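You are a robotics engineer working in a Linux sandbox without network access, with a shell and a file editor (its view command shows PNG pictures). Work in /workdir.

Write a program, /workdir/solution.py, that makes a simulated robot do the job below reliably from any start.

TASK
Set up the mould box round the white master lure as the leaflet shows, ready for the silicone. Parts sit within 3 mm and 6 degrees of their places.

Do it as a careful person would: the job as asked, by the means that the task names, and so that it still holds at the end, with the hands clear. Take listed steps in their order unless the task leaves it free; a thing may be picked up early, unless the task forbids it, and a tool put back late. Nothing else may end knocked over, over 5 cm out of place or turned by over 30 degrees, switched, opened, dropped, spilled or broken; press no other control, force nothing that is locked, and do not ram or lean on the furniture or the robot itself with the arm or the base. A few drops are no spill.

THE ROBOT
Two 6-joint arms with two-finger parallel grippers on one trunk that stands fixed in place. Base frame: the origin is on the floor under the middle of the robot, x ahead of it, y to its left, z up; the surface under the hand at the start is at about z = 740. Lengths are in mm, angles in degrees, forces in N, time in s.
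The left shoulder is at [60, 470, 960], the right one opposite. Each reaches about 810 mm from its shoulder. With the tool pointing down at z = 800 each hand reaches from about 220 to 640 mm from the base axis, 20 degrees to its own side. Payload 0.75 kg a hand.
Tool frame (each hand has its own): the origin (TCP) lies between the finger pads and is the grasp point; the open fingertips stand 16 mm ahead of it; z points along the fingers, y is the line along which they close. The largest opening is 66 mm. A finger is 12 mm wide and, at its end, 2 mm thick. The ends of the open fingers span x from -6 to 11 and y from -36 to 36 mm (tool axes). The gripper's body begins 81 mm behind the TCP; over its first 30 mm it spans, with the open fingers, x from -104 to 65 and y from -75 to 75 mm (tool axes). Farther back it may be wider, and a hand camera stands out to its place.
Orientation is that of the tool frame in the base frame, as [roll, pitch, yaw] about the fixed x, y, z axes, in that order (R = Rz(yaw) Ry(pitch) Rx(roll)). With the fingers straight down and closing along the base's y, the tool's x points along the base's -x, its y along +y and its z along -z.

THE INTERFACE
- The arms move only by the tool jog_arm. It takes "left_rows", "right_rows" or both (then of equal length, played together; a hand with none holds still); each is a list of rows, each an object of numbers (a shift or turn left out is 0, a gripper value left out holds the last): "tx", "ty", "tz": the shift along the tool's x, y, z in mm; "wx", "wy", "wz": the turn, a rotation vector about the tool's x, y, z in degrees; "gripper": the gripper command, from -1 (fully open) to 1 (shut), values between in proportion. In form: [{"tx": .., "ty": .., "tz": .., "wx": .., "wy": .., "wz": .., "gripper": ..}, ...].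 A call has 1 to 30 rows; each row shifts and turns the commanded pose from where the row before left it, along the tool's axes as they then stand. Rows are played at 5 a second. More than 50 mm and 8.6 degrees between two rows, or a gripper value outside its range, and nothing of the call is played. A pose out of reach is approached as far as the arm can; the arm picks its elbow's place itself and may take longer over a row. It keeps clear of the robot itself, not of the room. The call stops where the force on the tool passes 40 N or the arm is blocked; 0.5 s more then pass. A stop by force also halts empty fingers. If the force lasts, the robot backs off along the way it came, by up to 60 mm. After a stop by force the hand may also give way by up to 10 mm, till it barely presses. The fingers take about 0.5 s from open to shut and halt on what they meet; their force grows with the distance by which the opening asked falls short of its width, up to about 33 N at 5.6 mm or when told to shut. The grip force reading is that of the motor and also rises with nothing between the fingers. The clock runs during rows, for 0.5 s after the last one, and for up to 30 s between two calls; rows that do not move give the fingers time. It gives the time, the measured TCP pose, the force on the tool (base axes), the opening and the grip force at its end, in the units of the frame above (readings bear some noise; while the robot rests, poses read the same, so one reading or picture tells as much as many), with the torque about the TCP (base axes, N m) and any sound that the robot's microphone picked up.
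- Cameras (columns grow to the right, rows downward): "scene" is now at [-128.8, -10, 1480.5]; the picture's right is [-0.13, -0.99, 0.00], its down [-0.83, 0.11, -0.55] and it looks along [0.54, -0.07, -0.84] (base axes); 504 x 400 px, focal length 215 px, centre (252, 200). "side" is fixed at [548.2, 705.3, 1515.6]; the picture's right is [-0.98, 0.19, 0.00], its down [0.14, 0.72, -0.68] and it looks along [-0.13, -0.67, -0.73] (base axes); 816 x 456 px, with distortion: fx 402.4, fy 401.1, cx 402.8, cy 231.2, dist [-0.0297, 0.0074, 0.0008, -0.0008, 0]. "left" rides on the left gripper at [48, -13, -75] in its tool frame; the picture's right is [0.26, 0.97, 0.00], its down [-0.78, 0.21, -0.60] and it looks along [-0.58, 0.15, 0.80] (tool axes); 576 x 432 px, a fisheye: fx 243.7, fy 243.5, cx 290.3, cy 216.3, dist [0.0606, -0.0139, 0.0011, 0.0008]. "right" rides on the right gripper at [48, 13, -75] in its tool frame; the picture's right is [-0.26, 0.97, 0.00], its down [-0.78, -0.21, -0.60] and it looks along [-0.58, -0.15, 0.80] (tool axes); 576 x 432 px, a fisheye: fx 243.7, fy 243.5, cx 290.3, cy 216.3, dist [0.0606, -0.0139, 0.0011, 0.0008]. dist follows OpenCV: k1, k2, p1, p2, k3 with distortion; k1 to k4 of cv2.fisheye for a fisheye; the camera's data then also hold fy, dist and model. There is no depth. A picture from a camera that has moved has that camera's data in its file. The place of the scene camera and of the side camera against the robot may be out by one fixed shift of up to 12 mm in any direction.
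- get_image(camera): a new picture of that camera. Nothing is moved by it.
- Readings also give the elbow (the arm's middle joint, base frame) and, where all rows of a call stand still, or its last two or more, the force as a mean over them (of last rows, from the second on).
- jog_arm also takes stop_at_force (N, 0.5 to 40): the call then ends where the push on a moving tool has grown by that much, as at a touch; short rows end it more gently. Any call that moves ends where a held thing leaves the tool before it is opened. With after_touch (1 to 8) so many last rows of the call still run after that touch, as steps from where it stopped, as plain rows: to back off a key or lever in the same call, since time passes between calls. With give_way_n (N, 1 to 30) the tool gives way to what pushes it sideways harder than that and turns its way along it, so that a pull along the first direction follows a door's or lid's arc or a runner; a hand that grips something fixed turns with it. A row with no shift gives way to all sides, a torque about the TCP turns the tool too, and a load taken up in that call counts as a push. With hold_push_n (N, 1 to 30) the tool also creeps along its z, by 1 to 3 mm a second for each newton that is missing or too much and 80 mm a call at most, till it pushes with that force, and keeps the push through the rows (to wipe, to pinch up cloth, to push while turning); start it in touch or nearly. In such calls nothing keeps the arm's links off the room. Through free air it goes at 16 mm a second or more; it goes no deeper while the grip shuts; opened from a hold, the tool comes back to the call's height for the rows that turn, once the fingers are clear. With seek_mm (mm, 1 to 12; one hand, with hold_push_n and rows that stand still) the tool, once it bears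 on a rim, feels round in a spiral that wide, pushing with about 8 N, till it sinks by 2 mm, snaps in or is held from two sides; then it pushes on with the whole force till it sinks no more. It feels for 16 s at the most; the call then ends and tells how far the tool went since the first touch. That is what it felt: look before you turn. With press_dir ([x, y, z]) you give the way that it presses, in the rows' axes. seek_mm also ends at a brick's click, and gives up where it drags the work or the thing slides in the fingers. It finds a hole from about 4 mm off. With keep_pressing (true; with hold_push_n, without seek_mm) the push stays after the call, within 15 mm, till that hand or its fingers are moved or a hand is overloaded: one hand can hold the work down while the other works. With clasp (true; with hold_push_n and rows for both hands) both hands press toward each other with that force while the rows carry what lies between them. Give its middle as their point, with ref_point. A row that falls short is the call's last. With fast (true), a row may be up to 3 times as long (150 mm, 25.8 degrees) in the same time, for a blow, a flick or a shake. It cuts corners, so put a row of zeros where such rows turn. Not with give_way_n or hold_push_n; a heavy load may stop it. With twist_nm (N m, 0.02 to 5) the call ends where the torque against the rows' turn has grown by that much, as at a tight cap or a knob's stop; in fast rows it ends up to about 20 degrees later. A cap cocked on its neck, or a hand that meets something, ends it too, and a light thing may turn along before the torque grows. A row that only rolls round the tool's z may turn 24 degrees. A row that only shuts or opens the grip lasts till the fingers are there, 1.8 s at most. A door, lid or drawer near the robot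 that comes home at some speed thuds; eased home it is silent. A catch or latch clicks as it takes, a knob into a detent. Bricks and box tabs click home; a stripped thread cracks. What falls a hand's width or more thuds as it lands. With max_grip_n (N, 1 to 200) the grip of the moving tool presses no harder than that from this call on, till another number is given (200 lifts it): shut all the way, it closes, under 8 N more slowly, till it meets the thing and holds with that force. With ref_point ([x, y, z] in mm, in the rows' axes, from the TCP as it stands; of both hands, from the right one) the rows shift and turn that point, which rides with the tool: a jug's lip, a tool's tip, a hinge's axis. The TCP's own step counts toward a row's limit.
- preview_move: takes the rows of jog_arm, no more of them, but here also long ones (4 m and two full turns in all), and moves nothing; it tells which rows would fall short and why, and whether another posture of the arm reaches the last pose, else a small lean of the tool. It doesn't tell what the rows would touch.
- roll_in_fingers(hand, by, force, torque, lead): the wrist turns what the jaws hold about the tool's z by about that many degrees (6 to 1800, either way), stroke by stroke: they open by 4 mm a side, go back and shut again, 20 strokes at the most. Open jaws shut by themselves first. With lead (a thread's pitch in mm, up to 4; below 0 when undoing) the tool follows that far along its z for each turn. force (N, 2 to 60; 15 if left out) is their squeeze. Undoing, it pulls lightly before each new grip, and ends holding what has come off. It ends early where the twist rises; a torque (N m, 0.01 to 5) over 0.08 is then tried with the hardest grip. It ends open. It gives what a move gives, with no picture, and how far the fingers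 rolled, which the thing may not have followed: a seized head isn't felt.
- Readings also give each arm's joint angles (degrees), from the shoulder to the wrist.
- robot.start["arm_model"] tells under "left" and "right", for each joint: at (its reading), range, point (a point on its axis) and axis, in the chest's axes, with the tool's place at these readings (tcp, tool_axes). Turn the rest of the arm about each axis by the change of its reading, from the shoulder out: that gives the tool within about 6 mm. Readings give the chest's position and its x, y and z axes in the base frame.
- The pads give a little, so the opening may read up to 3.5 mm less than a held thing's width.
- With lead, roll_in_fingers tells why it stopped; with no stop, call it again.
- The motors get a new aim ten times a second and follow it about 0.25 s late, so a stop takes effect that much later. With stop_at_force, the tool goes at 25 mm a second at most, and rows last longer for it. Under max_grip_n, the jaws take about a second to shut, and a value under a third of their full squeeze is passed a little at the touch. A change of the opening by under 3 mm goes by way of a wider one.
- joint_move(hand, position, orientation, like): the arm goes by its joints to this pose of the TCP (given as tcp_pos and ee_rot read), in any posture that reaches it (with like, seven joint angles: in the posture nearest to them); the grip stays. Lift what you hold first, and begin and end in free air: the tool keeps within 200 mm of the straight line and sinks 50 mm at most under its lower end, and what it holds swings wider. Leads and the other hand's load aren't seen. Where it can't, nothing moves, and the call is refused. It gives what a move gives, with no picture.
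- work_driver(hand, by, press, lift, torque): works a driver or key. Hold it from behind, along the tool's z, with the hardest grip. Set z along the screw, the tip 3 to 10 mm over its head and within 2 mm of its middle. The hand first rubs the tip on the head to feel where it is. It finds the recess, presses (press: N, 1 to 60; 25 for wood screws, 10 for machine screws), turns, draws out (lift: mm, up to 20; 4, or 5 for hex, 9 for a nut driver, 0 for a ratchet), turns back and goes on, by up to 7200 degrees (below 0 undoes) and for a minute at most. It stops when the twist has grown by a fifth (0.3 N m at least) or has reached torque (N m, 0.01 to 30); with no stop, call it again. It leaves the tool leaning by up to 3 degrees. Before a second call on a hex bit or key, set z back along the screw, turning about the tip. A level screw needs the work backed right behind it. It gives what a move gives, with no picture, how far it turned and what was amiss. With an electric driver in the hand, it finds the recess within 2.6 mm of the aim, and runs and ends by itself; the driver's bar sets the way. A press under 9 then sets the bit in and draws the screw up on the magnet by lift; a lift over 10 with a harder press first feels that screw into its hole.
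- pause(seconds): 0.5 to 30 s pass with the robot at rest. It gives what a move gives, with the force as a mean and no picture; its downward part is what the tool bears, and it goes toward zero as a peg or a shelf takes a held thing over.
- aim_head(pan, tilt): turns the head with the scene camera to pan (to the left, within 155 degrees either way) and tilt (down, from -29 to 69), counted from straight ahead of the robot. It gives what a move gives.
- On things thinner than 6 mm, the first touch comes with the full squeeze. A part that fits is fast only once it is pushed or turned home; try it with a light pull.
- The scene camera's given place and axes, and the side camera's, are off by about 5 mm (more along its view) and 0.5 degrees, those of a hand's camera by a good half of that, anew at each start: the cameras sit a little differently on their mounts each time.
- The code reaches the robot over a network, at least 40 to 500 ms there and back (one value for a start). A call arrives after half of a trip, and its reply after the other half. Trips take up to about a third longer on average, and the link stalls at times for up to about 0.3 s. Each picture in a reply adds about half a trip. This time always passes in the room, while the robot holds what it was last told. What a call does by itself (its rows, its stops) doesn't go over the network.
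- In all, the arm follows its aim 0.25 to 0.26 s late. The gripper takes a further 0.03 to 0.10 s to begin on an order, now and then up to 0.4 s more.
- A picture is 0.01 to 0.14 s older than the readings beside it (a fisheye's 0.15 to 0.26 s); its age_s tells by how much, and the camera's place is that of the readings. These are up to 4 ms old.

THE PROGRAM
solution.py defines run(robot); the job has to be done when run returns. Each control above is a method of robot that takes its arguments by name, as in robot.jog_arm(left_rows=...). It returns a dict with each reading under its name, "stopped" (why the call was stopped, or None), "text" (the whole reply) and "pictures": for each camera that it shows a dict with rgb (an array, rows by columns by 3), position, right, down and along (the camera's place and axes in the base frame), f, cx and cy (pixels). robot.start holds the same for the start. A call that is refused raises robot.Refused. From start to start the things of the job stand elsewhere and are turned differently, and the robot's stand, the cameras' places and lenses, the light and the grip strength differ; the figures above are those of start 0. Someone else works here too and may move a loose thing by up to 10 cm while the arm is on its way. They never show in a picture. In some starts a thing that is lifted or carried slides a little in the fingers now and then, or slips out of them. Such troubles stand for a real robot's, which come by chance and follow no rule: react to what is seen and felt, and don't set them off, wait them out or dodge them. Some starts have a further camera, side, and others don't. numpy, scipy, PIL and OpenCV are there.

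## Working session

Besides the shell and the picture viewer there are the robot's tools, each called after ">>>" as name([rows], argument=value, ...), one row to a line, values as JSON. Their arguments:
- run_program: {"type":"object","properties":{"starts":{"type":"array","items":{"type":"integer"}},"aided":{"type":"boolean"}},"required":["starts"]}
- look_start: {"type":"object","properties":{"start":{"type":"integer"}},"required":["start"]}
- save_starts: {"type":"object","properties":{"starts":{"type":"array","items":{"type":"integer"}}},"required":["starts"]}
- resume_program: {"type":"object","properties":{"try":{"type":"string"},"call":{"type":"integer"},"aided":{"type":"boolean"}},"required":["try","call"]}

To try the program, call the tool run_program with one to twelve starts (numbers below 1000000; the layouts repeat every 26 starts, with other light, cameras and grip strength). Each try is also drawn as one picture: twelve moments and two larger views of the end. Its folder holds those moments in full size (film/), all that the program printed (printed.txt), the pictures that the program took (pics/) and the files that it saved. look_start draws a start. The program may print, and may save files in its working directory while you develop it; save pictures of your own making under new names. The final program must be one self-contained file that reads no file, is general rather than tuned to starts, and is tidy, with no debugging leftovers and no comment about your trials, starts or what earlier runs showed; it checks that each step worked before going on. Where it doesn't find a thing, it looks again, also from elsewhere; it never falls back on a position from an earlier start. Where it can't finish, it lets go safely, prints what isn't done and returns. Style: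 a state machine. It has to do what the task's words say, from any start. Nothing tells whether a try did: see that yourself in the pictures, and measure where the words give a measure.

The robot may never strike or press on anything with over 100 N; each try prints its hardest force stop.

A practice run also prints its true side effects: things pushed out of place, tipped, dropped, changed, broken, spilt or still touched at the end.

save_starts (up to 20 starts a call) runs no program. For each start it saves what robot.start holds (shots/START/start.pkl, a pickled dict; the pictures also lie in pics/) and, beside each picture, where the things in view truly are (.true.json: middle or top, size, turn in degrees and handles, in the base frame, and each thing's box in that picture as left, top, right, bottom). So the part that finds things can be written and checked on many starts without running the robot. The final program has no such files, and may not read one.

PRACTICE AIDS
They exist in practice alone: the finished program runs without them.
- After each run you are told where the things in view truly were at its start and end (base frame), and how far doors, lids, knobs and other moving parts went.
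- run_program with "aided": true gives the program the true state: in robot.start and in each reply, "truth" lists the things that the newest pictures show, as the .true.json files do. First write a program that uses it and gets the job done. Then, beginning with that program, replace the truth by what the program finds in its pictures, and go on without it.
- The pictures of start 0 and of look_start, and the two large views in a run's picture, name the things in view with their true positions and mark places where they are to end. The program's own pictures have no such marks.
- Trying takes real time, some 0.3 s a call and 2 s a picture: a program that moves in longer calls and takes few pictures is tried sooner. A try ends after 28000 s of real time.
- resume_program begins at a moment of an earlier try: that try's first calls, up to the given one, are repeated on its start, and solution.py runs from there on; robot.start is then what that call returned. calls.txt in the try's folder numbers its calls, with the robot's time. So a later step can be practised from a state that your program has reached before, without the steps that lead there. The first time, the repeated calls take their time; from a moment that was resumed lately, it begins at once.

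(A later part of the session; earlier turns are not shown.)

>>> run_program(starts=[37,42,70,48,50,7,15,19], aided=true)

```text
start 37: the program ran to its end; ended at 268 s after 125 calls; force stops 0; side effects: none; picture: runs/019_start37/film.png
truly, at the start (base frame, mm): mould plate middle [514.0, -61.0, 751.0], turned -95.0 degrees; parting bed middle [665.0, 291.0, 753.0], turned 55.0 degrees; master lure middle [468.0, 307.0, 758.0], turned -91.0 degrees; sprue wedge middle [357.0, 102.0, 750.0], turned 138.0 degrees; brass key peg middle [558.0, 404.0, 744.0], turned -1.0 degrees; brass key peg middle [377.0, 43.0, 750.0], turned 135.0 degrees; brass key peg middle [307.0, 99.0, 750.0], turned 31.0 degrees; brass key peg middle [583.0, 155.0, 759.0], turned -88.0 degrees; grooved corner post middle [359.0, -124.0, 771.0], turned 10.0 degrees; grooved corner post middle [353.0, -171.0, 771.0], turned 153.0 degrees; grooved corner post middle [654.0, -444.0, 750.0], turned -11.0 degrees; grooved corner post middle [546.0, -456.0, 780.0], turned -170.0 degrees; long mould wall middle [568.0, -392.0, 777.0], turned -82.0 degrees; long mould wall middle [503.0, -401.0, 777.0], turned -82.0 degrees; short mould wall middle [431.0, -356.0, 777.0], turned -82.0 degrees; short mould wall middle [447.0, -465.0, 777.0], turned -82.0 degrees
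truly, at the end (base frame, mm): mould plate middle [514.0, -61.0, 751.0], turned -95.0 degrees; parting bed middle [605.0, 312.0, 759.0], turned 56.0 degrees; master lure middle [468.0, 307.0, 758.0], turned -91.0 degrees; sprue wedge middle [357.0, 102.0, 750.0], turned 138.0 degrees; brass key peg middle [558.0, 404.0, 744.0], turned -1.0 degrees; brass key peg middle [377.0, 43.0, 750.0], turned 135.0 degrees; brass key peg middle [307.0, 99.0, 750.0], turned 31.0 degrees; brass key peg middle [583.0, 155.0, 759.0], turned -88.0 degrees; grooved corner post middle [359.0, -124.0, 771.0], turned 10.0 degrees; grooved corner post middle [353.0, -171.0, 771.0], turned 153.0 degrees; grooved corner post middle [654.0, -444.0, 750.0], turned -11.0 degrees; grooved corner post middle [546.0, -456.0, 780.0], turned -170.0 degrees; long mould wall middle [568.0, -392.0, 777.0], turned -82.0 degrees; long mould wall middle [503.0, -401.0, 777.0], turned -82.0 degrees; short mould wall middle [431.0, -356.0, 777.0], turned -82.0 degrees; short mould wall middle [447.0, -465.0, 777.0], turned -82.0 degrees
CARRY: there is no spot for the bed
CARRY: there is no spot for the bed
CARRY: there is no spot for the bed
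CARRY: there is no spot for the bed
CARRY: there is no spot for the bed
CARRY: there is no spot for the bed
CARRY: there is no spot for the bed
CARRY: there is no spot for the bed
CARRY: there is no spot for the bed
CARRY: there is no spot for the bed
CARRY: there is no spot for the bed
CARRY: there is no spot for the bed
CARRY: there is no spot for the bed
CARRY: there is no spot for the bed
CARRY: there is no spot for the bed
CARRY: there is no spot for the bed
CARRY: there is no spot for the bed
CARRY: there is no spot for the bed
CARRY: there is no spot for the bed
CARRY: there is no spot for the bed
CARRY: there is no spot for the bed
CARRY: there is no spot for the bed
CARRY: there is no spot for the bed
CARRY: there is no spot for the bed
CARRY: there is no spot for the bed
CARRY: there is no spot for the bed
CARRY: there is no spot for the bed
CARRY: there is no spot for the bed
Not done: a bed is not in its place.
Not done: a lure is not in its place.
Not done: a wedge is not in its place.
Not done: a peg is not in its place.
Not done: a peg is not in its place.
Not done: a peg is not in its place.
Not done: a peg is not in its place.
Not done: a post is not in its place.
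Not done: a post is not in its place.
Not done: a post is not in its place.
Not done: a post is not in its place.
Not done: a long wall is not in its place.
Not done: a long wall is not in its place.
Not done: a short wall is not in its place.
Not done: a short wall is not in its place.
placed 0 clock 268.2 real 478 cpu 83 pics 24 MB 368

start 42: the program ran to its end; ended at 942 s after 551 calls; force stops 0; side effects: none; picture: runs/019_start42/film.png
truly, at the start (base frame, mm): mould plate middle [467.0, -28.0, 751.0], turned -90.0 degrees; parting bed middle [355.0, 269.0, 757.0], turned 60.0 degrees; master lure middle [349.0, 40.0, 749.0], turned -82.0 degrees; sprue wedge middle [741.0, 356.0, 750.0], turned -34.0 degrees; brass key peg middle [550.0, 68.0, 750.0], turned 79.0 degrees; brass key peg middle [567.0, 399.0, 759.0], turned -105.0 degrees; brass key peg middle [424.0, 406.0, 744.0], turned -170.0 degrees; brass key peg middle [299.0, 65.0, 750.0], turned -104.0 degrees; grooved corner post middle [272.0, -67.0, 771.0], turned -138.0 degrees; grooved corner post middle [325.0, -173.0, 771.0], turned -15.0 degrees; grooved corner post middle [431.0, -287.0, 780.0], turned -46.0 degrees; grooved corner post middle [688.0, -435.0, 750.0], turned -117.0 degrees; long mould wall middle [599.0, -387.0, 777.0], turned -89.0 degrees; long mould wall middle [534.0, -389.0, 777.0], turned -89.0 degrees; short mould wall middle [468.0, -335.0, 777.0], turned -89.0 degrees; short mould wall middle [470.0, -445.0, 777.0], turned -89.0 degrees
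truly, at the end (base frame, mm): mould plate middle [469.0, -27.0, 751.0], turned -90.0 degrees; parting bed middle [469.0, -27.0, 768.0], turned 90.0 degrees; master lure middle [467.0, -36.0, 777.0], turned 90.0 degrees; sprue wedge middle [468.0, 57.0, 780.0], turned 90.0 degrees; brass key peg middle [449.0, 39.0, 778.0], turned -21.0 degrees; brass key peg middle [487.0, 38.0, 778.0], turned -152.0 degrees; brass key peg middle [450.0, -106.0, 778.0], turned 75.0 degrees; brass key peg middle [488.0, -106.0, 778.0], turned -106.0 degrees; grooved corner post middle [501.0, 76.0, 782.0], turned -90.0 degrees; grooved corner post middle [437.0, 76.0, 782.0], turned -90.0 degrees; grooved corner post middle [437.0, -130.0, 782.0], turned -90.0 degrees; grooved corner post middle [501.0, -131.0, 782.0], turned 179.0 degrees; long mould wall middle [501.0, -28.0, 788.0], turned -90.0 degrees; long mould wall middle [436.0, -27.0, 788.0], turned -90.0 degrees; short mould wall middle [469.0, -130.0, 788.0], turned 180.0 degrees; short mould wall middle [469.0, 75.0, 788.0], turned -180.0 degrees
placed 15 clock 941.4 real 1318 cpu 116 pics 161 MB 368

start 70: the program ran to its end; ended at 1481 s after 763 calls; force stops 0; side effects: none; picture: runs/019_start70/film.png
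truly, at the start (base frame, mm): mould plate middle [530.0, -31.0, 751.0], turned -105.0 degrees; parting bed middle [358.0, 302.0, 757.0], turned -89.0 degrees; master lure middle [339.0, 30.0, 749.0], turned -83.0 degrees; sprue wedge middle [692.0, 257.0, 750.0], turned -127.0 degrees; brass key peg middle [617.0, 331.0, 750.0], turned -152.0 degrees; brass key peg middle [276.0, 298.0, 744.0], turned -90.0 degrees; brass key peg middle [420.0, 302.0, 759.0], turned -54.0 degrees; brass key peg middle [465.0, 381.0, 759.0], turned -158.0 degrees; grooved corner post middle [527.0, -226.0, 771.0], turned -82.0 degrees; grooved corner post middle [413.0, -509.0, 771.0], turned -179.0 degrees; grooved corner post middle [322.0, -500.0, 771.0], turned 80.0 degrees; grooved corner post middle [653.0, -383.0, 750.0], turned 105.0 degrees; long mould wall middle [568.0, -363.0, 777.0], turned -90.0 degrees; long mould wall middle [503.0, -363.0, 777.0], turned -90.0 degrees; short mould wall middle [438.0, -308.0, 777.0], turned -90.0 degrees; short mould wall middle [438.0, -418.0, 777.0], turned -90.0 degrees
truly, at the end (base frame, mm): mould plate middle [532.0, -30.0, 751.0], turned -105.0 degrees; parting bed middle [533.0, -30.0, 768.0], turned -105.0 degrees; master lure middle [536.0, -21.0, 777.0], turned -104.0 degrees; sprue wedge middle [511.0, -111.0, 780.0], turned -105.0 degrees; brass key peg middle [535.0, 52.0, 778.0], turned 176.0 degrees; brass key peg middle [534.0, -99.0, 778.0], turned -126.0 degrees; brass key peg middle [572.0, 42.0, 778.0], turned 162.0 degrees; brass key peg middle [497.0, -89.0, 778.0], turned 108.0 degrees; grooved corner post middle [537.0, -138.0, 782.0], turned -14.0 degrees; grooved corner post middle [474.0, -121.0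, 782.0], turned -105.0 degrees; grooved corner post middle [528.0, 78.0, 782.0], turned -16.0 degrees; grooved corner post middle [589.0, 62.0, 782.0], turned -15.0 degrees; long mould wall middle [563.0, -38.0, 788.0], turned -105.0 degrees; long mould wall middle [501.0, -21.0, 788.0], turned -105.0 degrees; short mould wall middle [506.0, -129.0, 788.0], turned 165.0 degrees; short mould wall middle [559.0, 70.0, 788.0], turned -14.0 degrees
CHECK: the bed does not sit in its place
placed 15 clock 1481.2 real 1945 cpu 170 pics 214 MB 357

start 48: the program ran to its end; ended at 1435 s after 841 calls; force stops 0; side effects: none; picture: runs/019_start48/film.png
truly, at the start (base frame, mm): mould plate middle [538.0, -122.0, 751.0], turned -82.0 degrees; parting bed middle [407.0, 273.0, 756.0], turned 90.0 degrees; master lure middle [677.0, 335.0, 749.0], turned 179.0 degrees; sprue wedge middle [574.0, 340.0, 754.0], turned 66.0 degrees; brass key peg middle [744.0, 224.0, 750.0], turned -150.0 degrees; brass key peg middle [413.0, 7.0, 750.0], turned 67.0 degrees; brass key peg middle [532.0, 255.0, 759.0], turned -179.0 degrees; brass key peg middle [532.0, 103.0, 759.0], turned 96.0 degrees; grooved corner post middle [751.0, -320.0, 750.0], turned 84.0 degrees; grooved corner post middle [652.0, -114.0, 771.0], turned -81.0 degrees; grooved corner post middle [515.0, -518.0, 780.0], turned 54.0 degrees; grooved corner post middle [436.0, -320.0, 780.0], turned 24.0 degrees; long mould wall middle [676.0, -406.0, 777.0], turned -87.0 degrees; long mould wall middle [611.0, -409.0, 777.0], turned -87.0 degrees; short mould wall middle [543.0, -358.0, 777.0], turned -87.0 degrees; short mould wall middle [549.0, -468.0, 777.0], turned -87.0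 degrees
truly, at the end (base frame, mm): mould plate middle [541.0, -121.0, 751.0], turned -81.0 degrees; parting bed middle [541.0, -122.0, 768.0], turned 99.0 degrees; master lure middle [540.0, -132.0, 777.0], turned 99.0 degrees; sprue wedge middle [528.0, -39.0, 780.0], turned 99.0 degrees; brass key peg middle [549.0, -54.0, 778.0], turned -20.0 degrees; brass key peg middle [572.0, -196.0, 778.0], turned 23.0 degrees; brass key peg middle [512.0, -59.0, 778.0], turned 62.0 degrees; brass key peg middle [534.0, -203.0, 778.0], turned 53.0 degrees; grooved corner post middle [493.0, -24.0, 782.0], turned -82.0 degrees; grooved corner post middle [557.0, -15.0, 782.0], turned -80.0 degrees; grooved corner post middle [525.0, -229.0, 782.0], turned 98.0 degrees; grooved corner post middle [589.0, -218.0, 782.0], turned 9.0 degrees; long mould wall middle [509.0, -126.0, 788.0], turned -81.0 degrees; long mould wall middle [573.0, -116.0, 788.0], turned -81.0 degrees; short mould wall middle [557.0, -223.0, 788.0], turned -171.0 degrees; short mould wall middle [524.0, -20.0, 788.0], turned -171.0 degrees
SEAT: the peg would not go into its place
placed 15 clock 1435.1 real 1931 cpu 214 pics 238 MB 367

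start 50: the program ran to its end; ended at 1701 s after 826 calls; force stops 0; side effects: none; picture: runs/019_start50/film.png
truly, at the start (base frame, mm): mould plate middle [552.0, -60.0, 751.0], turned 57.0 degrees; parting bed middle [441.0, 383.0, 757.0], turned -93.0 degrees; master lure middle [527.0, 329.0, 758.0], turned -87.0 degrees; sprue wedge middle [385.0, 10.0, 750.0], turned 61.0 degrees; brass key peg middle [576.0, 365.0, 759.0], turned 157.0 degrees; brass key peg middle [376.0, 123.0, 750.0], turned 112.0 degrees; brass key peg middle [578.0, 334.0, 759.0], turned 67.0 degrees; brass key peg middle [370.0, 54.0, 750.0], turned -83.0 degrees; grooved corner post middle [373.0, -72.0, 771.0], turned -36.0 degrees; grooved corner post middle [367.0, -509.0, 750.0], turned 174.0 degrees; grooved corner post middle [729.0, -291.0, 750.0], turned 105.0 degrees; grooved corner post middle [387.0, -377.0, 780.0], turned 145.0 degrees; long mould wall middle [637.0, -359.0, 777.0], turned -92.0 degrees; long mould wall middle [572.0, -356.0, 777.0], turned -92.0 degrees; short mould wall middle [509.0, -298.0, 777.0], turned -92.0 degrees; short mould wall middle [505.0, -408.0, 777.0], turned -92.0 degrees
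truly, at the end (base frame, mm): mould plate middle [552.0, -60.0, 751.0], turned 57.0 degrees; parting bed middle [552.0, -60.0, 768.0], turned -122.0 degrees; master lure middle [557.0, -56.0, 777.0], turned -121.0 degrees; sprue wedge middle [508.0, -130.0, 780.0], turned -122.0 degrees; brass key peg middle [611.0, -3.0, 778.0], turned -114.0 degrees; brass key peg middle [501.0, -105.0, 778.0], turned -178.0 degrees; brass key peg middle [578.0, 17.0, 778.0], turned -22.0 degrees; brass key peg middle [533.0, -125.0, 778.0], turned -120.0 degrees; grooved corner post middle [581.0, 45.0, 782.0], turned -33.0 degrees; grooved corner post middle [634.0, 11.0, 782.0], turned -123.0 degrees; grooved corner post middle [470.0, -129.0, 782.0], turned -123.0 degrees; grooved corner post middle [524.0, -164.0, 782.0], turned 147.0 degrees; long mould wall middle [580.0, -76.0, 788.0], turned -122.0 degrees; long mould wall middle [526.0, -42.0, 788.0], turned -122.0 degrees; short mould wall middle [509.0, -298.0, 777.0], turned -92.0 degrees; short mould wall middle [392.0, -85.0, 765.0], turned 155.0 degrees
CHECK: the bed does not sit in its place
CARRY: the place is out of reach
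CARRY: the place is out of reach
CARRY: the place is out of reach
CHECK: the lure does not sit in its place
CHOOSE: no way was found to move the lure
CHOOSE: no way was found to move the lure
CHOOSE: no way was found to move the lure
CHOOSE: no way was found to move the lure
CHOOSE: no way was found to move the lure
CHOOSE: no way was found to move the lure
CHOOSE: no way was found to move the lure
CHOOSE: no way was found to move the lure
CHOOSE: no way was found to move the lure
CHOOSE: no way was found to move the lure
CHOOSE: no way was found to move the lure
CHOOSE: no way was found to move the lure
CHOOSE: no way was found to move the lure
placed 12 clock 1700.9 real 2144 cpu 325 pics 240 MB 374

start 7: the program ran to its end; ended at 1046 s after 610 calls; force stops 0; side effects: none; picture: runs/019_start7/film.png
truly, at the start (base frame, mm): mould plate middle [490.0, -22.0, 751.0], turned -92.0 degrees; parting bed middle [411.0, 245.0, 757.0], turned 76.0 degrees; master lure middle [297.0, 82.0, 750.0], turned -87.0 degrees; sprue wedge middle [314.0, -29.0, 750.0], turned -96.0 degrees; brass key peg middle [300.0, 204.0, 759.0], turned -123.0 degrees; brass key peg middle [576.0, 245.0, 759.0], turned 77.0 degrees; brass key peg middle [416.0, 376.0, 759.0], turned 149.0 degrees; brass key peg middle [483.0, 326.0, 759.0], turned -55.0 degrees; grooved corner post middle [316.0, -217.0, 771.0], turned 64.0 degrees; grooved corner post middle [282.0, -328.0, 771.0], turned -136.0 degrees; grooved corner post middle [578.0, -196.0, 771.0], turned -13.0 degrees; grooved corner post middle [314.0, -281.0, 780.0], turned -71.0 degrees; long mould wall middle [571.0, -373.0, 777.0], turned -91.0 degrees; long mould wall middle [506.0, -371.0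, 777.0], turned -91.0 degrees; short mould wall middle [443.0, -314.0, 777.0], turned -91.0 degrees; short mould wall middle [440.0, -424.0, 777.0], turned -91.0 degrees
truly, at the end (base frame, mm): mould plate middle [491.0, -22.0, 751.0], turned -92.0 degrees; parting bed middle [492.0, -22.0, 768.0], turned 88.0 degrees; master lure middle [491.0, -31.0, 777.0], turned 90.0 degrees; sprue wedge middle [494.0, 62.0, 780.0], turned 88.0 degrees; brass key peg middle [509.0, -102.0, 778.0], turned -148.0 degrees; brass key peg middle [512.0, 43.0, 778.0], turned 50.0 degrees; brass key peg middle [471.0, -101.0, 778.0], turned -94.0 degrees; brass key peg middle [475.0, 44.0, 778.0], turned -88.0 degrees; grooved corner post middle [456.0, -124.0, 782.0], turned -3.0 degrees; grooved corner post middle [463.0, 82.0, 782.0], turned 176.0 degrees; grooved corner post middle [527.0, 80.0, 782.0], turned 88.0 degrees; grooved corner post middle [520.0, -127.0, 782.0], turned -1.0 degrees; long mould wall middle [524.0, -23.0, 788.0], turned -92.0 degrees; long mould wall middle [459.0, -20.0, 788.0], turned -92.0 degrees; short mould wall middle [489.0, -125.0, 788.0], turned 178.0 degrees; short mould wall middle [496.0, 81.0, 788.0], turned -2.0 degrees
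CHECK: the bed does not sit in its place
GRASP: the hand was stopped
placed 15 clock 1045.6 real 1388 cpu 123 pics 177 MB 370

start 15: the program ran to its end; ended at 1109 s after 613 calls; force stops 0; side effects: none; picture: runs/019_start15/film.png
truly, at the start (base frame, mm): mould plate middle [469.0, -62.0, 751.0], turned 93.0 degrees; parting bed middle [340.0, 304.0, 757.0], turned -84.0 degrees; master lure middle [511.0, 431.0, 750.0], turned -134.0 degrees; sprue wedge middle [448.0, 106.0, 750.0], turned 164.0 degrees; brass key peg middle [613.0, 404.0, 750.0], turned 171.0 degrees; brass key peg middle [615.0, 134.0, 750.0], turned 151.0 degrees; brass key peg middle [663.0, 247.0, 750.0], turned 13.0 degrees; brass key peg middle [434.0, 172.0, 759.0], turned 154.0 degrees; grooved corner post middle [362.0, -117.0, 771.0], turned -180.0 degrees; grooved corner post middle [288.0, -176.0, 771.0], turned -76.0 degrees; grooved corner post middle [555.0, -385.0, 780.0], turned 50.0 degrees; grooved corner post middle [312.0, -313.0, 771.0], turned -131.0 degrees; long mould wall middle [588.0, -386.0, 777.0], turned -89.0 degrees; long mould wall middle [523.0, -388.0, 777.0], turned -89.0 degrees; short mould wall middle [456.0, -334.0, 777.0], turned -89.0 degrees; short mould wall middle [459.0, -444.0, 777.0], turned -89.0 degrees
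truly, at the end (base frame, mm): mould plate middle [471.0, -62.0, 751.0], turned 94.0 degrees; parting bed middle [471.0, -62.0, 768.0], turned 94.0 degrees; master lure middle [469.0, -71.0, 777.0], turned 93.0 degrees; sprue wedge middle [466.0, 22.0, 780.0], turned 94.0 degrees; brass key peg middle [486.0, 6.0, 778.0], turned 128.0 degrees; brass key peg middle [495.0, -139.0, 778.0], turned 59.0 degrees; brass key peg middle [457.0, -142.0, 778.0], turned -34.0 degrees; brass key peg middle [449.0, 3.0, 778.0], turned 123.0 degrees; grooved corner post middle [496.0, 43.0, 782.0], turned -176.0 degrees; grooved corner post middle [510.0, -163.0, 782.0], turned -86.0 degrees; grooved corner post middle [446.0, -166.0, 782.0], turned 3.0 degrees; grooved corner post middle [432.0, 39.0, 782.0], turned 95.0 degrees; long mould wall middle [503.0, -59.0, 788.0], turned -86.0 degrees; long mould wall middle [439.0, -64.0, 788.0], turned -86.0 degrees; short mould wall middle [464.0, 42.0, 788.0], turned -176.0 degrees; short mould wall middle [479.0, -164.0, 788.0], turned -177.0 degrees
placed 15 clock 1109.2 real 1510 cpu 131 pics 173 MB 369

start 19: the program ran to its end; ended at 1375 s after 744 calls; force stops 0; side effects: none; picture: runs/019_start19/film.png
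truly, at the start (base frame, mm): mould plate middle [471.0, -55.0, 751.0], turned -92.0 degrees; parting bed middle [353.0, 128.0, 756.0], turned 93.0 degrees; master lure middle [478.0, 117.0, 749.0], turned 1.0 degrees; sprue wedge middle [583.0, 41.0, 750.0], turned -43.0 degrees; brass key peg middle [617.0, 416.0, 750.0], turned 9.0 degrees; brass key peg middle [296.0, 202.0, 750.0], turned -116.0 degrees; brass key peg middle [601.0, 96.0, 750.0], turned 18.0 degrees; brass key peg middle [412.0, 292.0, 759.0], turned -155.0 degrees; grooved corner post middle [458.0, -499.0, 771.0], turned -9.0 degrees; grooved corner post middle [347.0, -181.0, 771.0], turned -131.0 degrees; grooved corner post middle [294.0, -178.0, 771.0], turned -169.0 degrees; grooved corner post middle [268.0, -334.0, 771.0], turned 75.0 degrees; long mould wall middle [598.0, -346.0, 777.0], turned -89.0 degrees; long mould wall middle [533.0, -347.0, 777.0], turned -89.0 degrees; short mould wall middle [467.0, -293.0, 777.0], turned -89.0 degrees; short mould wall middle [469.0, -403.0, 777.0], turned -89.0 degrees
truly, at the end (base frame, mm): mould plate middle [472.0, -55.0, 751.0], turned -92.0 degrees; parting bed middle [472.0, -55.0, 768.0], turned 88.0 degrees; master lure middle [469.0, -64.0, 777.0], turned 88.0 degrees; sprue wedge middle [475.0, 28.0, 780.0], turned 88.0 degrees; brass key peg middle [493.0, 10.0, 778.0], turned -21.0 degrees; brass key peg middle [488.0, -134.0, 778.0], turned -169.0 degrees; brass key peg middle [450.0, -133.0, 778.0], turned 48.0 degrees; brass key peg middle [456.0, 11.0, 778.0], turned 114.0 degrees; grooved corner post middle [436.0, -157.0, 782.0], turned -1.0 degrees; grooved corner post middle [501.0, -160.0, 782.0], turned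 178.0 degrees; grooved corner post middle [508.0, 47.0, 782.0], turned -92.0 degrees; grooved corner post middle [444.0, 49.0, 782.0], turned -92.0 degrees; long mould wall middle [504.0, -57.0, 788.0], turned -92.0 degrees; long mould wall middle [440.0, -55.0, 788.0], turned -92.0 degrees; short mould wall middle [470.0, -158.0, 788.0], turned 178.0 degrees; short mould wall middle [476.0, 47.0, 788.0], turned 179.0 degrees
placed 15 clock 1375.3 real 1861 cpu 155 pics 204 MB 368
```

```bash
cd /workdir; echo "== 37"; cut -c1-200 runs/019_start37/log.txt | sed -n 8,18p; echo "== 50"; grep -v "hover\|sink" runs/019_start50/log.txt | cut -c1-190 | sed -n 8,60p
```

```text
== 37
  83.7 c40    short wall [ 432 -360  777] t0; short wall [ 448 -469  777] t0; long wall [ 504 -406  777] t0; long wall [ 569 -397  777] t0; bed [668 287 751] t4; lure [470 305 758] t2; wedge [357  99 
 142.2 c52 SEARCH CHOOSE p21
 142.2 c52 CHOOSE bed [668.3 287.0 750.9] -> [0.0 0.0] l tilt-23 SKEW[-9.1 -0.0 -4.2] o66[ 0  0 -1] SPOT [299.9 -60.9 748.0]  cpu 55
 160.5 c55 APPROACH GRASP p22 0.97/361 [666.3 287.9 753.4] [665.0, 291.0, 753.0]
 171.9 c65 GRASP p24 hold [ 1.0 -0.3 -2.7  9.3  0.1  4.4] 0.97/309 0.97,0.97, o58.8 F 33.2
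 171.9 c65 CARRY SETBACK there is no spot for the bed p24
 176.2 c67 RECOVER CARRY p24
 176.2 c67 CARRY SETBACK there is no spot for the bed p24
 179.1 c69 RECOVER CARRY p24
 179.1 c69 CARRY SETBACK there is no spot for the bed p24
 182.1 c71 RECOVER CARRY p24
== 50
  91.0 c44    short wall [ 509 -297  777] t0; short wall [ 504 -406  777] t0; long wall [ 571 -354  777] t0; long wall [ 636 -357  777] t0; bed [438 385 757] t0; lure [524 330 758] t3; wedge
  91.0 c44 CHOOSE bed [438.3 385.3 757.4] -> [0.0 0.0] l tilt5 o66[ 0  0 -1] SPOT [452.5  34.7 748.0]  cpu 52
 124.2 c46 APPROACH GRASP p19 0.97/301 [438.0 384.8 757.2] [441.0, 383.0, 757.0]
 132.2 c54 GRASP p21 hold [ 0.5  0.1 -0.7  0.1  0.0 -0.3] 0.93/280 0.93,0.93, o57.6 F 33.9
 137.2 c55 CARRY SET_DOWN l tilt5 o66[ 1  0 -2] [452.5  34.7 748.0] 
 137.2 c56     look p22 hold [ 0.6  0.1 -0.7 -0.4 -0.1 -0.3] 0.97/280 0.97,0.97, o57.6
 144.3 c61 SET_DOWN CHECK p22
 144.3 c62 CHECK bed CHOOSE p23 0.98/297 TRUE [ 0.5  0.1 -0.1] t0
 144.3 c62 CHOOSE bed [453.7  34.7 748.4] -> [0.0 0.0] r tilt20 o66[ 0  0 -1]   cpu 54
 154.6 c65 APPROACH GRASP p24 0.97/280 [453.6  34.1 748.1] [456.0, 32.0, 748.0]
 163.7 c73 GRASP p26 hold [-1.1 -0.0 -1.6  0.2 -0.0  0.1] 0.96/290 0.96,0.96, o57.6 F 32.9
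 166.9 c75   obs p27 [ 1.8 -0.1 45.8  0.2  0.4  0.1] 1.00/27 hold [-1.1  0.0 -1.7  0.0 -0.0  0.2] 0.97/290 0.97,0.97, o57.6 TRUE [ 2.0  1.0 46.0] t0
 168.8 c77   obs p28 [ 1.7  0.7 11.9  0.2 -0.5  0.3] 1.00/80 hold [-1.1  0.0 -1.7  0.2 -0.0  0.1] 0.97/290 0.97,0.97, o57.6 TRUE [ 2.0  1.0 12.0] t1
 170.6 c78     tuck [ 4.3 -1.9  9.1 -3.8 -1.9  0.0] F [-16.9, -12.1, 0.6] o 57.6 32.8
 171.5 c79     tuck [ 2.8 -1.6  4.8 -3.9 -2.0  0.1] F [-15.3, -11.7, 1.3] o 57.6 33.4
 174.1 c81     tuck [-3.4 -1.7  0.4 -3.9 -1.0  0.1] F [-18.5, -16.2, 3.1] o 58.3 3.3
 175.3 c82     tuck [-3.9 -1.3  0.4 -3.4 -0.4  0.3] F [12.6, 12.5, -2.3] o 58.0 3.3
 176.2 c83     tuck [-4.4 -1.4  0.2 -0.8  0.0 -0.1] F [14.2, 11.5, -3.2] o 58.0 2.6
 179.2 c86   judge bed False 0.96/251 [-1.4  1.3  1.1  1.1  1.6  0.0] [2.2 2.2] 0.99/141 TRUE [-1.0  2.0  2.0] t3
 189.3 c89   judge bed False 0.95/394 [-1.5  1.3  1.2  1.5  2.3  0.1] [2.5 2.7] 0.99/218 TRUE [-1.0  2.0  2.0] t3
 189.3 c89 CHECK SETBACK the bed does not sit in its place p30
 191.5 c91 RECOVER CHOOSE p30
 210.7 c97 INSPECT CHOOSE p32
 210.7 c97 CHOOSE bed [548.6 -55.9 769.4] -> [0.0 0.0] r tilt20 o66[ 0  0 -1]   cpu 57
 217.5 c99 APPROACH GRASP p33 0.99/284 [548.0 -56.9 769.1] [551.0, -58.0, 770.0]
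 225.6 c107 GRASP p35 hold [-1.4  0.0 -1.2  0.0 -0.0 -0.0] 0.97/289 0.97,0.97, o57.6 F 33.1
 227.8 c109   obs p36 [-0.2  0.3 44.2  0.1  0.1  0.2] 1.00/25 hold [-1.4  0.0 -1.2 -0.0 -0.0 -0.0] 0.96/289 0.96,0.96, o57.6 TRUE [ 0.0  1.0 44.0] t0
 229.8 c111   obs p37 [-0.7  0.7  9.7  0.2  0.1  0.2] 1.00/80 hold [-1.4  0.0 -1.3  0.1 -0.0 -0.1] 0.97/291 0.97,0.97, o57.6 TRUE [ 0.0  1.0 10.0] t0
 231.5 c112     tuck [ 4.5 -1.5  7.6 -4.1 -2.0 -0.1] F [-17.2, -12.2, -0.3] o 57.6 33.1
 232.4 c113     tuck [ 1.8 -1.8  4.5 -4.0 -1.8  0.1] F [-16.1, -12.8, 1.6] o 57.6 32.7
 235.1 c115     tuck [-5.0 -1.7  1.0 -3.9 -0.8  0.2] F [-14.2, -11.5, 2.2] o 58.0 3.2
 236.2 c116     tuck [-5.3 -1.5  1.0 -3.4  0.2  0.1] F [14.4, 13.3, -2.7] o 58.0 3.2
 237.2 c117     tuck [-5.7  0.6 -0.3  0.1  0.4  0.0] F [16.8, 12.8, -3.7] o 58.3 3.8
 240.3 c120   judge bed True 1.00/260 [ 0.6  0.1 -0.0 -0.0  0.2 -0.0] [0.6 0.3] 1.00/139 TRUE [1.0 1.0 0.0] t0
 240.3 c120 CHECK bed CHOOSE p38 1.00/260 TRUE [0.7 0.9 0.0] t0
 240.3 c120 CHOOSE lure [524.1 330.4 758.2] -> [-9.5  2.0] l tilt5 o53[-25   0  -4] SPOT [456.7  23.2 748.1]  cpu 60
 250.1 c123 APPROACH GRASP p39 0.84/157 [523.6 330.4 756.6] [527.0, 329.0, 758.0]
 259.9 c132 GRASP p41 hold [ 0.2  0.3 -2.2 -0.3  0.9  0.2] 0.96/133 0.95,0.95, o34.2 F 33.0
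 264.0 c133 CARRY SET_DOWN l tilt6 o47[-25   0  -6] [456.7  23.2 748.1] 
 264.0 c134     look p42 hold [ 0.4  0.4 -2.0 -0.3  0.7  0.3] 0.94/133 0.94,0.94, o34.2
 270.9 c139 SET_DOWN CHECK p42
 270.9 c140 CHECK lure CHOOSE p43 0.95/158 TRUE [0.5 0.7 0.4] t2
 270.9 c140 CHOOSE lure [457.7  23.1 748.8] -> [-9.5  2.0] r tilt-20 o52[-12   0  -4]   cpu 62
 282.9 c144 APPROACH GRASP p44 1.00/158 [456.6  23.2 748.8] [460.0, 21.0, 749.0]
 291.4 c152 GRASP p46 hold [ 2.1  0.0 -1.3 -0.0  0.5 -0.3] 0.93/139 0.93,0.93, o34.6 F 32.8
 294.6 c154   obs p47 [ 0.8 -0.9 44.8 -0.0  0.4 -0.2] 0.96/343 hold [ 2.5  0.2 -1.8  0.4  0.6 -0.1] 0.99/140 0.99,0.99, o34.6 TRUE [ 0.9 -0.0 42.9] t2
 296.4 c156   obs p48 [-0.2 -0.3 13.9 -0.5  0.3 -0.5] 0.94/371 hold [ 2.6  0.2 -1.9  0.3  0.2 -0.1] 0.98/141 0.98,0.98, o34.6 TRUE [-0.1  1.0 10.9] t2
 299.7 c159   obs p49 [ 0.6  0.8  7.6 -0.0 -0.5  0.3] 0.93/381 hold [ 2.6  0.2 -1.8  0.3  0.1 -0.2] 0.99/141 0.98,0.98, o34.6 TRUE [1.9 2.0 6.9] t3
 303.7 c162   judge lure True 0.99/104 [1.4 0.9 0.2 0.3 0.1 0.2] [1.7 0.4] 0.95/500 TRUE [ 1.9  2.0 -0.1] t2
 315.2 c166   judge lure True 1.00/77 [ 1.4  0.7  0.2 -0.3 -0.7  0.1] [1.7 0.4] 0.91/500 TRUE [ 1.9  2.0 -0.1] t2
 315.2 c166 CHECK lure CHOOSE p51 1.00/77 TRUE [ 1.9  2.0 -0.1] t2
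 315.2 c166 CHOOSE wedge [382.5  13.1 749.4] -> [83.9  0.0] r tilt0 o44[0 0 0]   cpu 64
 327.4 c170 APPROACH GRASP p52 0.79/93 [382.2  13.5 749.4] [385.0, 10.0, 750.0]
```

```bash
cd /workdir; grep -h "chamfer\|EXAMINE\|CHECK peg.*t1[0-9][0-9]" runs/019_*/log.txt | cut -c1-150; for s in 70 7 50 42 48 15 19; do echo == $s; grep "tuck\|judge bed\|GRASP\|obs" runs/019_start$s/log.txt | awk '/judge bed True/{print; exit} {print}' | cut -c1-170; done
```

```text
 330.8 c166 CHECK peg EXAMINE p51 1.00/30 TRUE [0.0 0.2 0.0] t0
 344.1 c170     chamfer p52 0.33 a11 d117 TRUE [-0.4  0.1 -0.1] t0
 344.1 c170 EXAMINE CHECK p52
 569.4 c296 CHECK peg EXAMINE p82 0.79/31 TRUE [-0.9 -0.5  0.0] t180
 580.3 c299     chamfer p83 -0.28 a8 d119 TRUE [ 1.0 -1.1 -0.1] t180
 580.3 c299 EXAMINE CHOOSE p83
 775.5 c413 CHECK peg EXAMINE p114 0.79/31 TRUE [-0.2 -1.6  0.0] t0
 784.1 c416     chamfer p115 0.48 a11 d119 TRUE [ 0.0 -1.5  0.0] t0
 784.1 c416 EXAMINE CHECK p115
 461.8 c212 CHECK peg EXAMINE p63 0.73/36 TRUE [ 0.2 -0.3  0.0] t180
 474.8 c216     chamfer p64 -0.18 a9 d119 TRUE [0.7 0.6 0.1] t180
 479.3 c218     chamfer p65 -0.22 a10 d122 TRUE [ 0.5 -0.4  0.0] t180
 479.3 c218 EXAMINE CHOOSE p65
 589.0 c266 CHECK peg EXAMINE p78 0.58/28 TRUE [ 0.2 -0.3  0.0] t0
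 601.2 c270     chamfer p79 0.29 a10 d114 TRUE [ 0.3  0.2 -0.2] t0
 601.2 c270 EXAMINE CHECK p79
== 70
 119.2 c41 APPROACH GRASP p17 0.96/304 [357.3 301.3 757.2] [358.0, 302.0, 757.0]
 130.2 c49 GRASP p19 hold [-0.2  0.1 -0.7 -0.0  0.3 -0.1] 0.97/267 0.97,0.97, o57.6 F 33.2
 157.1 c60 APPROACH GRASP p22 0.96/272 [407.0  62.7 748.5] [406.0, 64.0, 748.0]
 169.0 c68 GRASP p24 hold [-1.7  0.0 -3.8 -0.0  0.1 -0.0] 0.93/283 0.93,0.93, o57.6 F 33.2
 173.2 c70   obs p25 [-1.1 -3.2 38.4 -0.4  0.6 -0.1] 1.00/24 hold [-1.7  0.1 -3.8 -0.2  0.1  0.0] 0.93/283 0.93,0.93, o57.6 TRUE [-1.0 -2.0 38.0] t0
 175.9 c72   obs p26 [-1.1  0.7  9.1 -0.0  0.2 -0.1] 1.00/77 hold [-1.7  0.1 -3.9  0.0  0.1 -0.1] 0.95/284 0.95,0.95, o57.6 TRUE [-1.0  1.0  9.0] t0
 178.5 c73     tuck [ 4.7 -2.0  9.5 -4.1 -2.1 -0.1] F [-17.8, -13.0, -0.2] o 57.6 32.7
 179.8 c74     tuck [ 2.1 -1.2  4.6 -4.0 -1.9  0.0] F [-17.5, -12.8, 0.4] o 57.6 33.0
 182.5 c76     tuck [-1.1 -1.2  1.4 -4.1 -1.4  0.1] F [-15.2, -15.4, 7.5] o 58.1 4.2
 184.0 c77     tuck [-2.5 -0.0  1.6 -3.5 -0.6  0.2] F [-2.8, -2.7, -3.8] o 58.1 4.5
 185.8 c78     tuck [-3.5 -0.1  1.8 -0.5 -0.0 -0.1] F [11.7, 6.2, 0.4] o 58.1 3.0
 189.6 c81   judge bed False 0.91/247 [-2.0  0.8  1.1  0.3  1.3 -0.1] [2.6 1.8] 0.98/146 TRUE [-2.0  1.0  2.0] t3
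 200.8 c84   judge bed False 0.90/388 [-0.7  0.4  1.1  0.9  3.4 -0.2] [1.6 2.8] 0.92/157 TRUE [-2.0  1.0  2.0] t3
 236.2 c95 APPROACH GRASP p31 0.86/354 [530.7 -29.4 770.8] [530.0, -29.0, 770.0]
 247.7 c103 GRASP p33 hold [-1.4  0.2  0.3 -0.6  0.1 -0.0] 0.95/292 0.95,0.95, o57.6 F 33.3
 250.7 c105   obs p34 [-1.7  1.6 44.3  0.2  0.2  0.3] 1.00/61 hold [-1.4  0.1  0.2 -0.3  0.2  0.1] 0.95/291 0.95,0.95, o57.6 TRUE [-2.0  2.0 44.0] t0
 253.6 c107   obs p35 [-0.7  0.3 10.7 -0.5  0.4  0.2] 1.00/114 hold [-1.2  0.1  0.1 -0.3 -0.1  0.1] 0.96/292 0.96,0.96, o57.6 TRUE [-1.0  1.0 11.0] t1
 256.1 c108     tuck [ 2.4 -3.3 11.0 -3.9 -1.6  0.0] F [-17.0, -12.1, 0.8] o 57.6 32.8
 257.3 c109     tuck [ 2.6 -2.1  4.0 -3.9 -2.0  0.1] F [-16.7, -12.9, 0.0] o 57.6 32.9
 260.1 c111     tuck [-2.0 -1.0  0.5 -3.8 -1.3  0.1] F [-18.5, -15.9, 3.3] o 58.1 3.4
 261.6 c112     tuck [-4.2  0.8 -0.3 -2.9  0.0  0.4] F [15.6, 11.8, -2.8] o 58.1 3.4
 262.9 c113     tuck [-4.8  0.8 -1.5 -0.1  0.3  0.4] F [15.6, 10.8, -2.8] o 58.1 3.5
 266.6 c116   judge bed True 0.96/371 [ 0.7  0.4  0.1 -0.0  0.7 -0.0] [0.7 0.6] 0.99/206 TRUE [1.0 1.0 0.0] t0
== 7
 123.2 c43 APPROACH GRASP p18 0.98/371 [409.8 243.9 757.0] [411.0, 245.0, 757.0]
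 132.7 c51 GRASP p20 hold [ 0.4 -0.0 -0.4 -0.2  0.4 -0.1] 0.94/317 0.94,0.94, o57.7 F 26.1
 137.1 c53   obs p21 [-2.5  1.8 38.7  0.9  1.1 -0.4] 1.00/108 hold [ 0.3  0.0 -0.7 -0.7  0.4 -0.5] 0.94/318 0.94,0.94, o57.7 TRUE [-3.0  1.0 39.0] t1
 139.3 c55   obs p22 [-0.1  0.8  9.4  0.4  0.0  0.0] 0.94/134 hold [ 0.4 -0.0 -0.7 -0.6  0.4 -0.4] 0.94/318 0.94,0.94, o57.7 TRUE [ 0.0  1.0 10.0] t1
 141.3 c56     tuck [ 5.3  2.0  8.3  3.8 -2.1  0.2] F [-15.7, 13.2, 1.7] o 57.7 26.1
 142.4 c57     tuck [ 3.3  2.6  4.9  4.1 -1.8 -0.0] F [-9.6, 9.0, 1.2] o 57.7 26.1
 144.7 c59     tuck [-1.2  2.2  1.0  4.0 -1.4 -0.2] F [-13.3, 15.3, 3.0] o 58.0 3.5
 145.8 c60     tuck [-5.3  1.4 -0.7  3.8 -0.2 -0.4] F [-5.5, 4.6, 6.1] o 58.0 3.1
 147.1 c61     tuck [-5.5  1.5 -0.7  0.9 -0.2  0.0] F [12.8, -10.4, -3.2] o 58.3 3.6
 150.4 c64   judge bed False 0.95/371 [-1.4 -0.4  1.3  0.1  2.7  0.1] [2.0 2.8] 0.97/246 TRUE [-1.0 -1.0  2.0] t3
 156.1 c66   judge bed False 0.90/379 [-1.0 -0.7  0.7 -0.1  1.8 -0.1] [1.7 1.9] 1.00/165 TRUE [-1.0 -1.0  2.0] t3
 176.7 c75 APPROACH GRASP p27 0.98/344 [487.1 -24.8 769.0] [489.0, -23.0, 770.0]
 186.6 c83 GRASP p29 hold [ 1.4  0.1 -1.2  0.4  0.5  0.2] 0.97/283 0.97,0.97, o57.7 F 26.0
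 189.2 c85   obs p30 [ 0.3 -0.7 46.2  0.1  0.3 -0.2] 1.00/41 hold [ 1.3  0.1 -1.4  0.7  0.6  0.3] 0.91/284 0.91,0.91, o57.7 TRUE [ 0.0  0.0 46.0] t0
 191.7 c87   obs p31 [-2.0 -1.1  6.8 -0.5  0.4  0.0] 1.00/112 hold [ 1.4  0.1 -1.5  0.7  0.4  0.2] 0.96/284 0.96,0.96, o57.7 TRUE [-2.0 -1.0  7.0] t1
 193.7 c88     tuck [-4.0  2.7  9.1  4.1  2.1 -0.2] F [-16.3, -13.8, -1.0] o 57.7 25.6
 194.8 c89     tuck [-3.4  2.2  4.4  4.3  1.9 -0.3] F [-12.4, -12.7, 2.9] o 57.7 25.9
 197.2 c91     tuck [ 1.2  0.5  1.3  3.7  1.2 -0.2] F [-15.6, -16.1, 3.7] o 58.0 3.3
 198.4 c92     tuck [ 2.0 -1.3  0.7  3.3  0.5  0.6] F [-12.0, -10.9, 11.4] o 58.0 3.0
 199.7 c93     tuck [ 4.7 -0.9  0.3  0.2  0.2  0.7] F [13.2, 11.9, -0.1] o 58.0 3.7
 202.9 c96   judge bed True 0.95/371 [0.5 0.3 0.1 0.1 0.4 0.0] [0.7 0.5] 0.99/207 TRUE [1.0 0.0 0.0] t0
== 50
 124.2 c46 APPROACH GRASP p19 0.97/301 [438.0 384.8 757.2] [441.0, 383.0, 757.0]
 132.2 c54 GRASP p21 hold [ 0.5  0.1 -0.7  0.1  0.0 -0.3] 0.93/280 0.93,0.93, o57.6 F 33.9
 154.6 c65 APPROACH GRASP p24 0.97/280 [453.6  34.1 748.1] [456.0, 32.0, 748.0]
 163.7 c73 GRASP p26 hold [-1.1 -0.0 -1.6  0.2 -0.0  0.1] 0.96/290 0.96,0.96, o57.6 F 32.9
 166.9 c75   obs p27 [ 1.8 -0.1 45.8  0.2  0.4  0.1] 1.00/27 hold [-1.1  0.0 -1.7  0.0 -0.0  0.2] 0.97/290 0.97,0.97, o57.6 TRUE [ 2.0  1.0 46.0] t0
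 168.8 c77   obs p28 [ 1.7  0.7 11.9  0.2 -0.5  0.3] 1.00/80 hold [-1.1  0.0 -1.7  0.2 -0.0  0.1] 0.97/290 0.97,0.97, o57.6 TRUE [ 2.0  1.0 12.0] t1
 170.6 c78     tuck [ 4.3 -1.9  9.1 -3.8 -1.9  0.0] F [-16.9, -12.1, 0.6] o 57.6 32.8
 171.5 c79     tuck [ 2.8 -1.6  4.8 -3.9 -2.0  0.1] F [-15.3, -11.7, 1.3] o 57.6 33.4
 174.1 c81     tuck [-3.4 -1.7  0.4 -3.9 -1.0  0.1] F [-18.5, -16.2, 3.1] o 58.3 3.3
 175.3 c82     tuck [-3.9 -1.3  0.4 -3.4 -0.4  0.3] F [12.6, 12.5, -2.3] o 58.0 3.3
 176.2 c83     tuck [-4.4 -1.4  0.2 -0.8  0.0 -0.1] F [14.2, 11.5, -3.2] o 58.0 2.6
 179.2 c86   judge bed False 0.96/251 [-1.4  1.3  1.1  1.1  1.6  0.0] [2.2 2.2] 0.99/141 TRUE [-1.0  2.0  2.0] t3
 189.3 c89   judge bed False 0.95/394 [-1.5  1.3  1.2  1.5  2.3  0.1] [2.5 2.7] 0.99/218 TRUE [-1.0  2.0  2.0] t3
 217.5 c99 APPROACH GRASP p33 0.99/284 [548.0 -56.9 769.1] [551.0, -58.0, 770.0]
 225.6 c107 GRASP p35 hold [-1.4  0.0 -1.2  0.0 -0.0 -0.0] 0.97/289 0.97,0.97, o57.6 F 33.1
 227.8 c109   obs p36 [-0.2  0.3 44.2  0.1  0.1  0.2] 1.00/25 hold [-1.4  0.0 -1.2 -0.0 -0.0 -0.0] 0.96/289 0.96,0.96, o57.6 TRUE [ 0.0  1.0 44.0] t0
 229.8 c111   obs p37 [-0.7  0.7  9.7  0.2  0.1  0.2] 1.00/80 hold [-1.4  0.0 -1.3  0.1 -0.0 -0.1] 0.97/291 0.97,0.97, o57.6 TRUE [ 0.0  1.0 10.0] t0
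 231.5 c112     tuck [ 4.5 -1.5  7.6 -4.1 -2.0 -0.1] F [-17.2, -12.2, -0.3] o 57.6 33.1
 232.4 c113     tuck [ 1.8 -1.8  4.5 -4.0 -1.8  0.1] F [-16.1, -12.8, 1.6] o 57.6 32.7
 235.1 c115     tuck [-5.0 -1.7  1.0 -3.9 -0.8  0.2] F [-14.2, -11.5, 2.2] o 58.0 3.2
 236.2 c116     tuck [-5.3 -1.5  1.0 -3.4  0.2  0.1] F [14.4, 13.3, -2.7] o 58.0 3.2
 237.2 c117     tuck [-5.7  0.6 -0.3  0.1  0.4  0.0] F [16.8, 12.8, -3.7] o 58.3 3.8
 240.3 c120   judge bed True 1.00/260 [ 0.6  0.1 -0.0 -0.0  0.2 -0.0] [0.6 0.3] 1.00/139 TRUE [1.0 1.0 0.0] t0
== 42
 127.2 c44 APPROACH GRASP p18 0.97/371 [355.2 268.5 757.5] [355.0, 269.0, 757.0]
 136.9 c52 GRASP p20 hold [-0.2  0.0 -0.7  0.2  0.1  0.2] 0.97/307 0.97,0.97, o57.7 F 30.5
 141.8 c54   obs p21 [-1.5  1.5 35.9  0.8  1.1 -0.1] 1.00/107 hold [-0.4  0.0 -0.8 -0.2 -0.0  0.0] 0.97/308 0.97,0.97, o57.7 TRUE [-2.0  2.0 36.0] t1
 144.1 c56   obs p22 [-1.2  0.6 11.4  0.2 -0.0 -0.2] 0.96/118 hold [-0.3 -0.0 -0.8 -0.0 -0.1  0.1] 0.97/307 0.97,0.97, o57.7 TRUE [-1.0  1.0 12.0] t0
 146.2 c57     tuck [ 3.8  2.9 10.8  3.8 -2.1  0.0] F [-13.4, 12.5, -0.4] o 57.7 30.0
 147.2 c58     tuck [ 2.1  2.3  4.5  4.0 -1.8 -0.1] F [-8.2, 7.7, 1.2] o 57.7 30.3
 150.2 c60     tuck [-2.5 -1.0  0.9  3.7 -1.1 -0.3] F [-13.0, 17.3, 3.8] o 58.2 3.0
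 151.7 c61     tuck [-4.8 -1.4  1.7  3.1  0.0 -0.6] F [12.3, -14.1, -4.0] o 58.1 2.1
 152.9 c62     tuck [-5.7 -1.1  1.3 -0.0  0.2 -0.5] F [11.4, -12.8, -4.4] o 58.0 2.6
 156.1 c65   judge bed True 0.98/371 [ 0.4 -0.5 -0.2  0.0  0.2  0.0] [ 0.6 -0.0] 0.98/246 TRUE [0.0 0.0 0.0] t0
== 48
 142.7 c47 APPROACH GRASP p19 0.98/366 [407.3 273.6 755.9] [407.0, 273.0, 756.0]
 152.2 c55 GRASP p21 hold [-0.3 -0.0 -0.9 -0.2 -0.0  0.0] 0.99/293 0.99,0.98, o57.6 F 33.4
 179.9 c67 APPROACH GRASP p24 0.99/329 [ 402.0 -137.2  748.1] [401.0, -137.0, 748.0]
 189.5 c75 GRASP p26 hold [-0.7  0.1 -0.9  0.0 -0.1  0.1] 0.98/275 0.98,0.98, o57.6 F 33.0
 196.7 c77   obs p27 [ 0.3 -0.2 43.2  0.3 -0.1 -0.1] 1.00/92 hold [-0.9  0.1 -1.1  0.1  0.1  0.1] 0.98/276 0.98,0.98, o57.6 TRUE [ 1.0  0.0 43.0] t0
 198.8 c79   obs p28 [-0.8 -0.3  9.3 -0.1 -0.1  0.3] 1.00/97 hold [-0.8  0.1 -1.1  0.1 -0.1  0.1] 0.98/275 0.98,0.98, o57.6 TRUE [ 0.0 -1.0  9.0] t0
 201.0 c80     tuck [-5.7  3.5  9.3  4.2  2.2  0.1] F [-17.1, -9.3, -0.2] o 57.6 33.0
 202.1 c81     tuck [-3.3  1.1  4.8  4.0  1.9  0.0] F [-15.2, -9.3, 1.7] o 57.6 33.3
 205.3 c83     tuck [0.7 0.2 1.0 3.7 1.2 0.0] F [-2.7, -3.7, 4.4] o 58.2 3.1
 206.4 c84     tuck [ 1.0 -1.2 -0.3  3.6  0.3  0.5] F [-19.3, -13.0, 9.4] o 58.2 4.1
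 208.2 c85     tuck [ 1.4 -1.7 -0.4  0.2  0.2  0.9] F [12.9, 5.8, -2.5] o 59.7 4.5
 211.5 c88   judge bed True 0.97/350 [ 0.3  0.4 -0.2  0.0  0.3  0.0] [0.6 0.0] 0.99/195 TRUE [1.0 0.0 0.0] t0
== 15
 123.2 c42 APPROACH GRASP p18 1.00/371 [340.9 302.4 757.1] [340.0, 304.0, 757.0]
 134.2 c50 GRASP p20 hold [ 0.8  0.0  0.1 -0.0  0.2 -0.3] 0.98/297 0.98,0.98, o57.6 F 33.4
 143.7 c53   obs p21 [-0.5  2.7 38.5  0.4  0.6 -0.2] 1.00/105 hold [ 0.7  0.0 -0.1 -0.3  0.3 -0.5] 0.94/297 0.94,0.94, o57.6 TRUE [ 0.0  3.0 39.0] t1
 146.2 c55   obs p22 [ 0.2  1.0  9.1  0.4  0.0 -0.4] 0.96/134 hold [ 0.8  0.0 -0.1 -0.3  0.2 -0.5] 0.96/297 0.96,0.96, o57.6 TRUE [0.0 1.0 9.0] t1
 148.7 c56     tuck [ 4.6  2.1  8.5  4.0 -2.2  0.1] F [-16.0, 15.7, 0.9] o 57.6 33.2
 149.9 c57     tuck [ 2.8  1.8  4.3  3.9 -1.9  0.0] F [-13.1, 15.2, 3.1] o 57.6 32.9
 153.1 c59     tuck [-2.1  0.8  1.0  3.9 -1.0 -0.0] F [-16.3, 18.6, 4.0] o 58.0 3.1
 154.5 c60     tuck [-4.2 -0.9  0.8  3.3 -0.2 -0.7] F [-3.6, 3.7, 9.3] o 58.2 4.3
 156.2 c61     tuck [-5.9 -0.3 -0.3  0.0  0.2 -0.4] F [14.7, -16.5, 0.5] o 58.0 3.6
 159.8 c64   judge bed True 0.98/371 [ 0.5 -0.5 -0.2 -0.0  0.3  0.0] [ 0.7 -0.0] 0.98/255 TRUE [ 1.0 -1.0  0.0] t0
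== 19
 136.3 c44 APPROACH GRASP p18 0.97/371 [354.4 132.5 755.7] [353.0, 128.0, 756.0]
 148.5 c52 GRASP p20 hold [ 1.4  0.0 -0.3 -0.1  0.4 -0.3] 1.00/293 1.00,1.00, o57.7 F 33.3
 153.0 c54   obs p21 [-2.9 -5.1 43.3 -0.3  0.2 -0.3] 1.00/44 hold [ 1.3  0.1 -0.4  0.1  0.5 -0.1] 0.94/293 0.94,0.95, o57.7 TRUE [-3.0 -6.0 43.0] t0
 155.9 c56   obs p22 [-3.8 -2.7  3.7 -0.5  0.8 -0.3] 0.97/112 hold [ 1.4  0.1 -0.7  0.2  0.6 -0.1] 0.90/292 0.90,0.90, o57.7 TRUE [-4.0 -3.0  4.0] t1
 158.3 c57     tuck [-4.6  3.2  6.4  4.0  2.2  0.2] F [-12.4, -10.3, -0.3] o 57.7 33.4
 159.6 c58     tuck [-1.7  1.6  4.4  3.8  1.7  0.2] F [-9.7, -7.8, 3.0] o 57.7 32.8
 162.4 c60     tuck [1.2 0.2 1.5 3.8 1.3 0.3] F [-13.8, -15.3, 5.7] o 58.1 4.6
 164.4 c61     tuck [ 4.2 -1.5  1.3  3.3 -0.0  0.9] F [-4.2, -4.0, 14.5] o 58.1 3.7
 165.9 c62     tuck [ 5.5 -0.8 -0.5  0.0 -0.0  0.8] F [7.6, 7.0, -0.2] o 58.1 3.5
 169.7 c65   judge bed True 0.97/371 [ 0.4  0.3 -0.1  0.1  0.4  0.0] [0.6 0.2] 0.98/227 TRUE [0.0 0.0 0.0] t0
```

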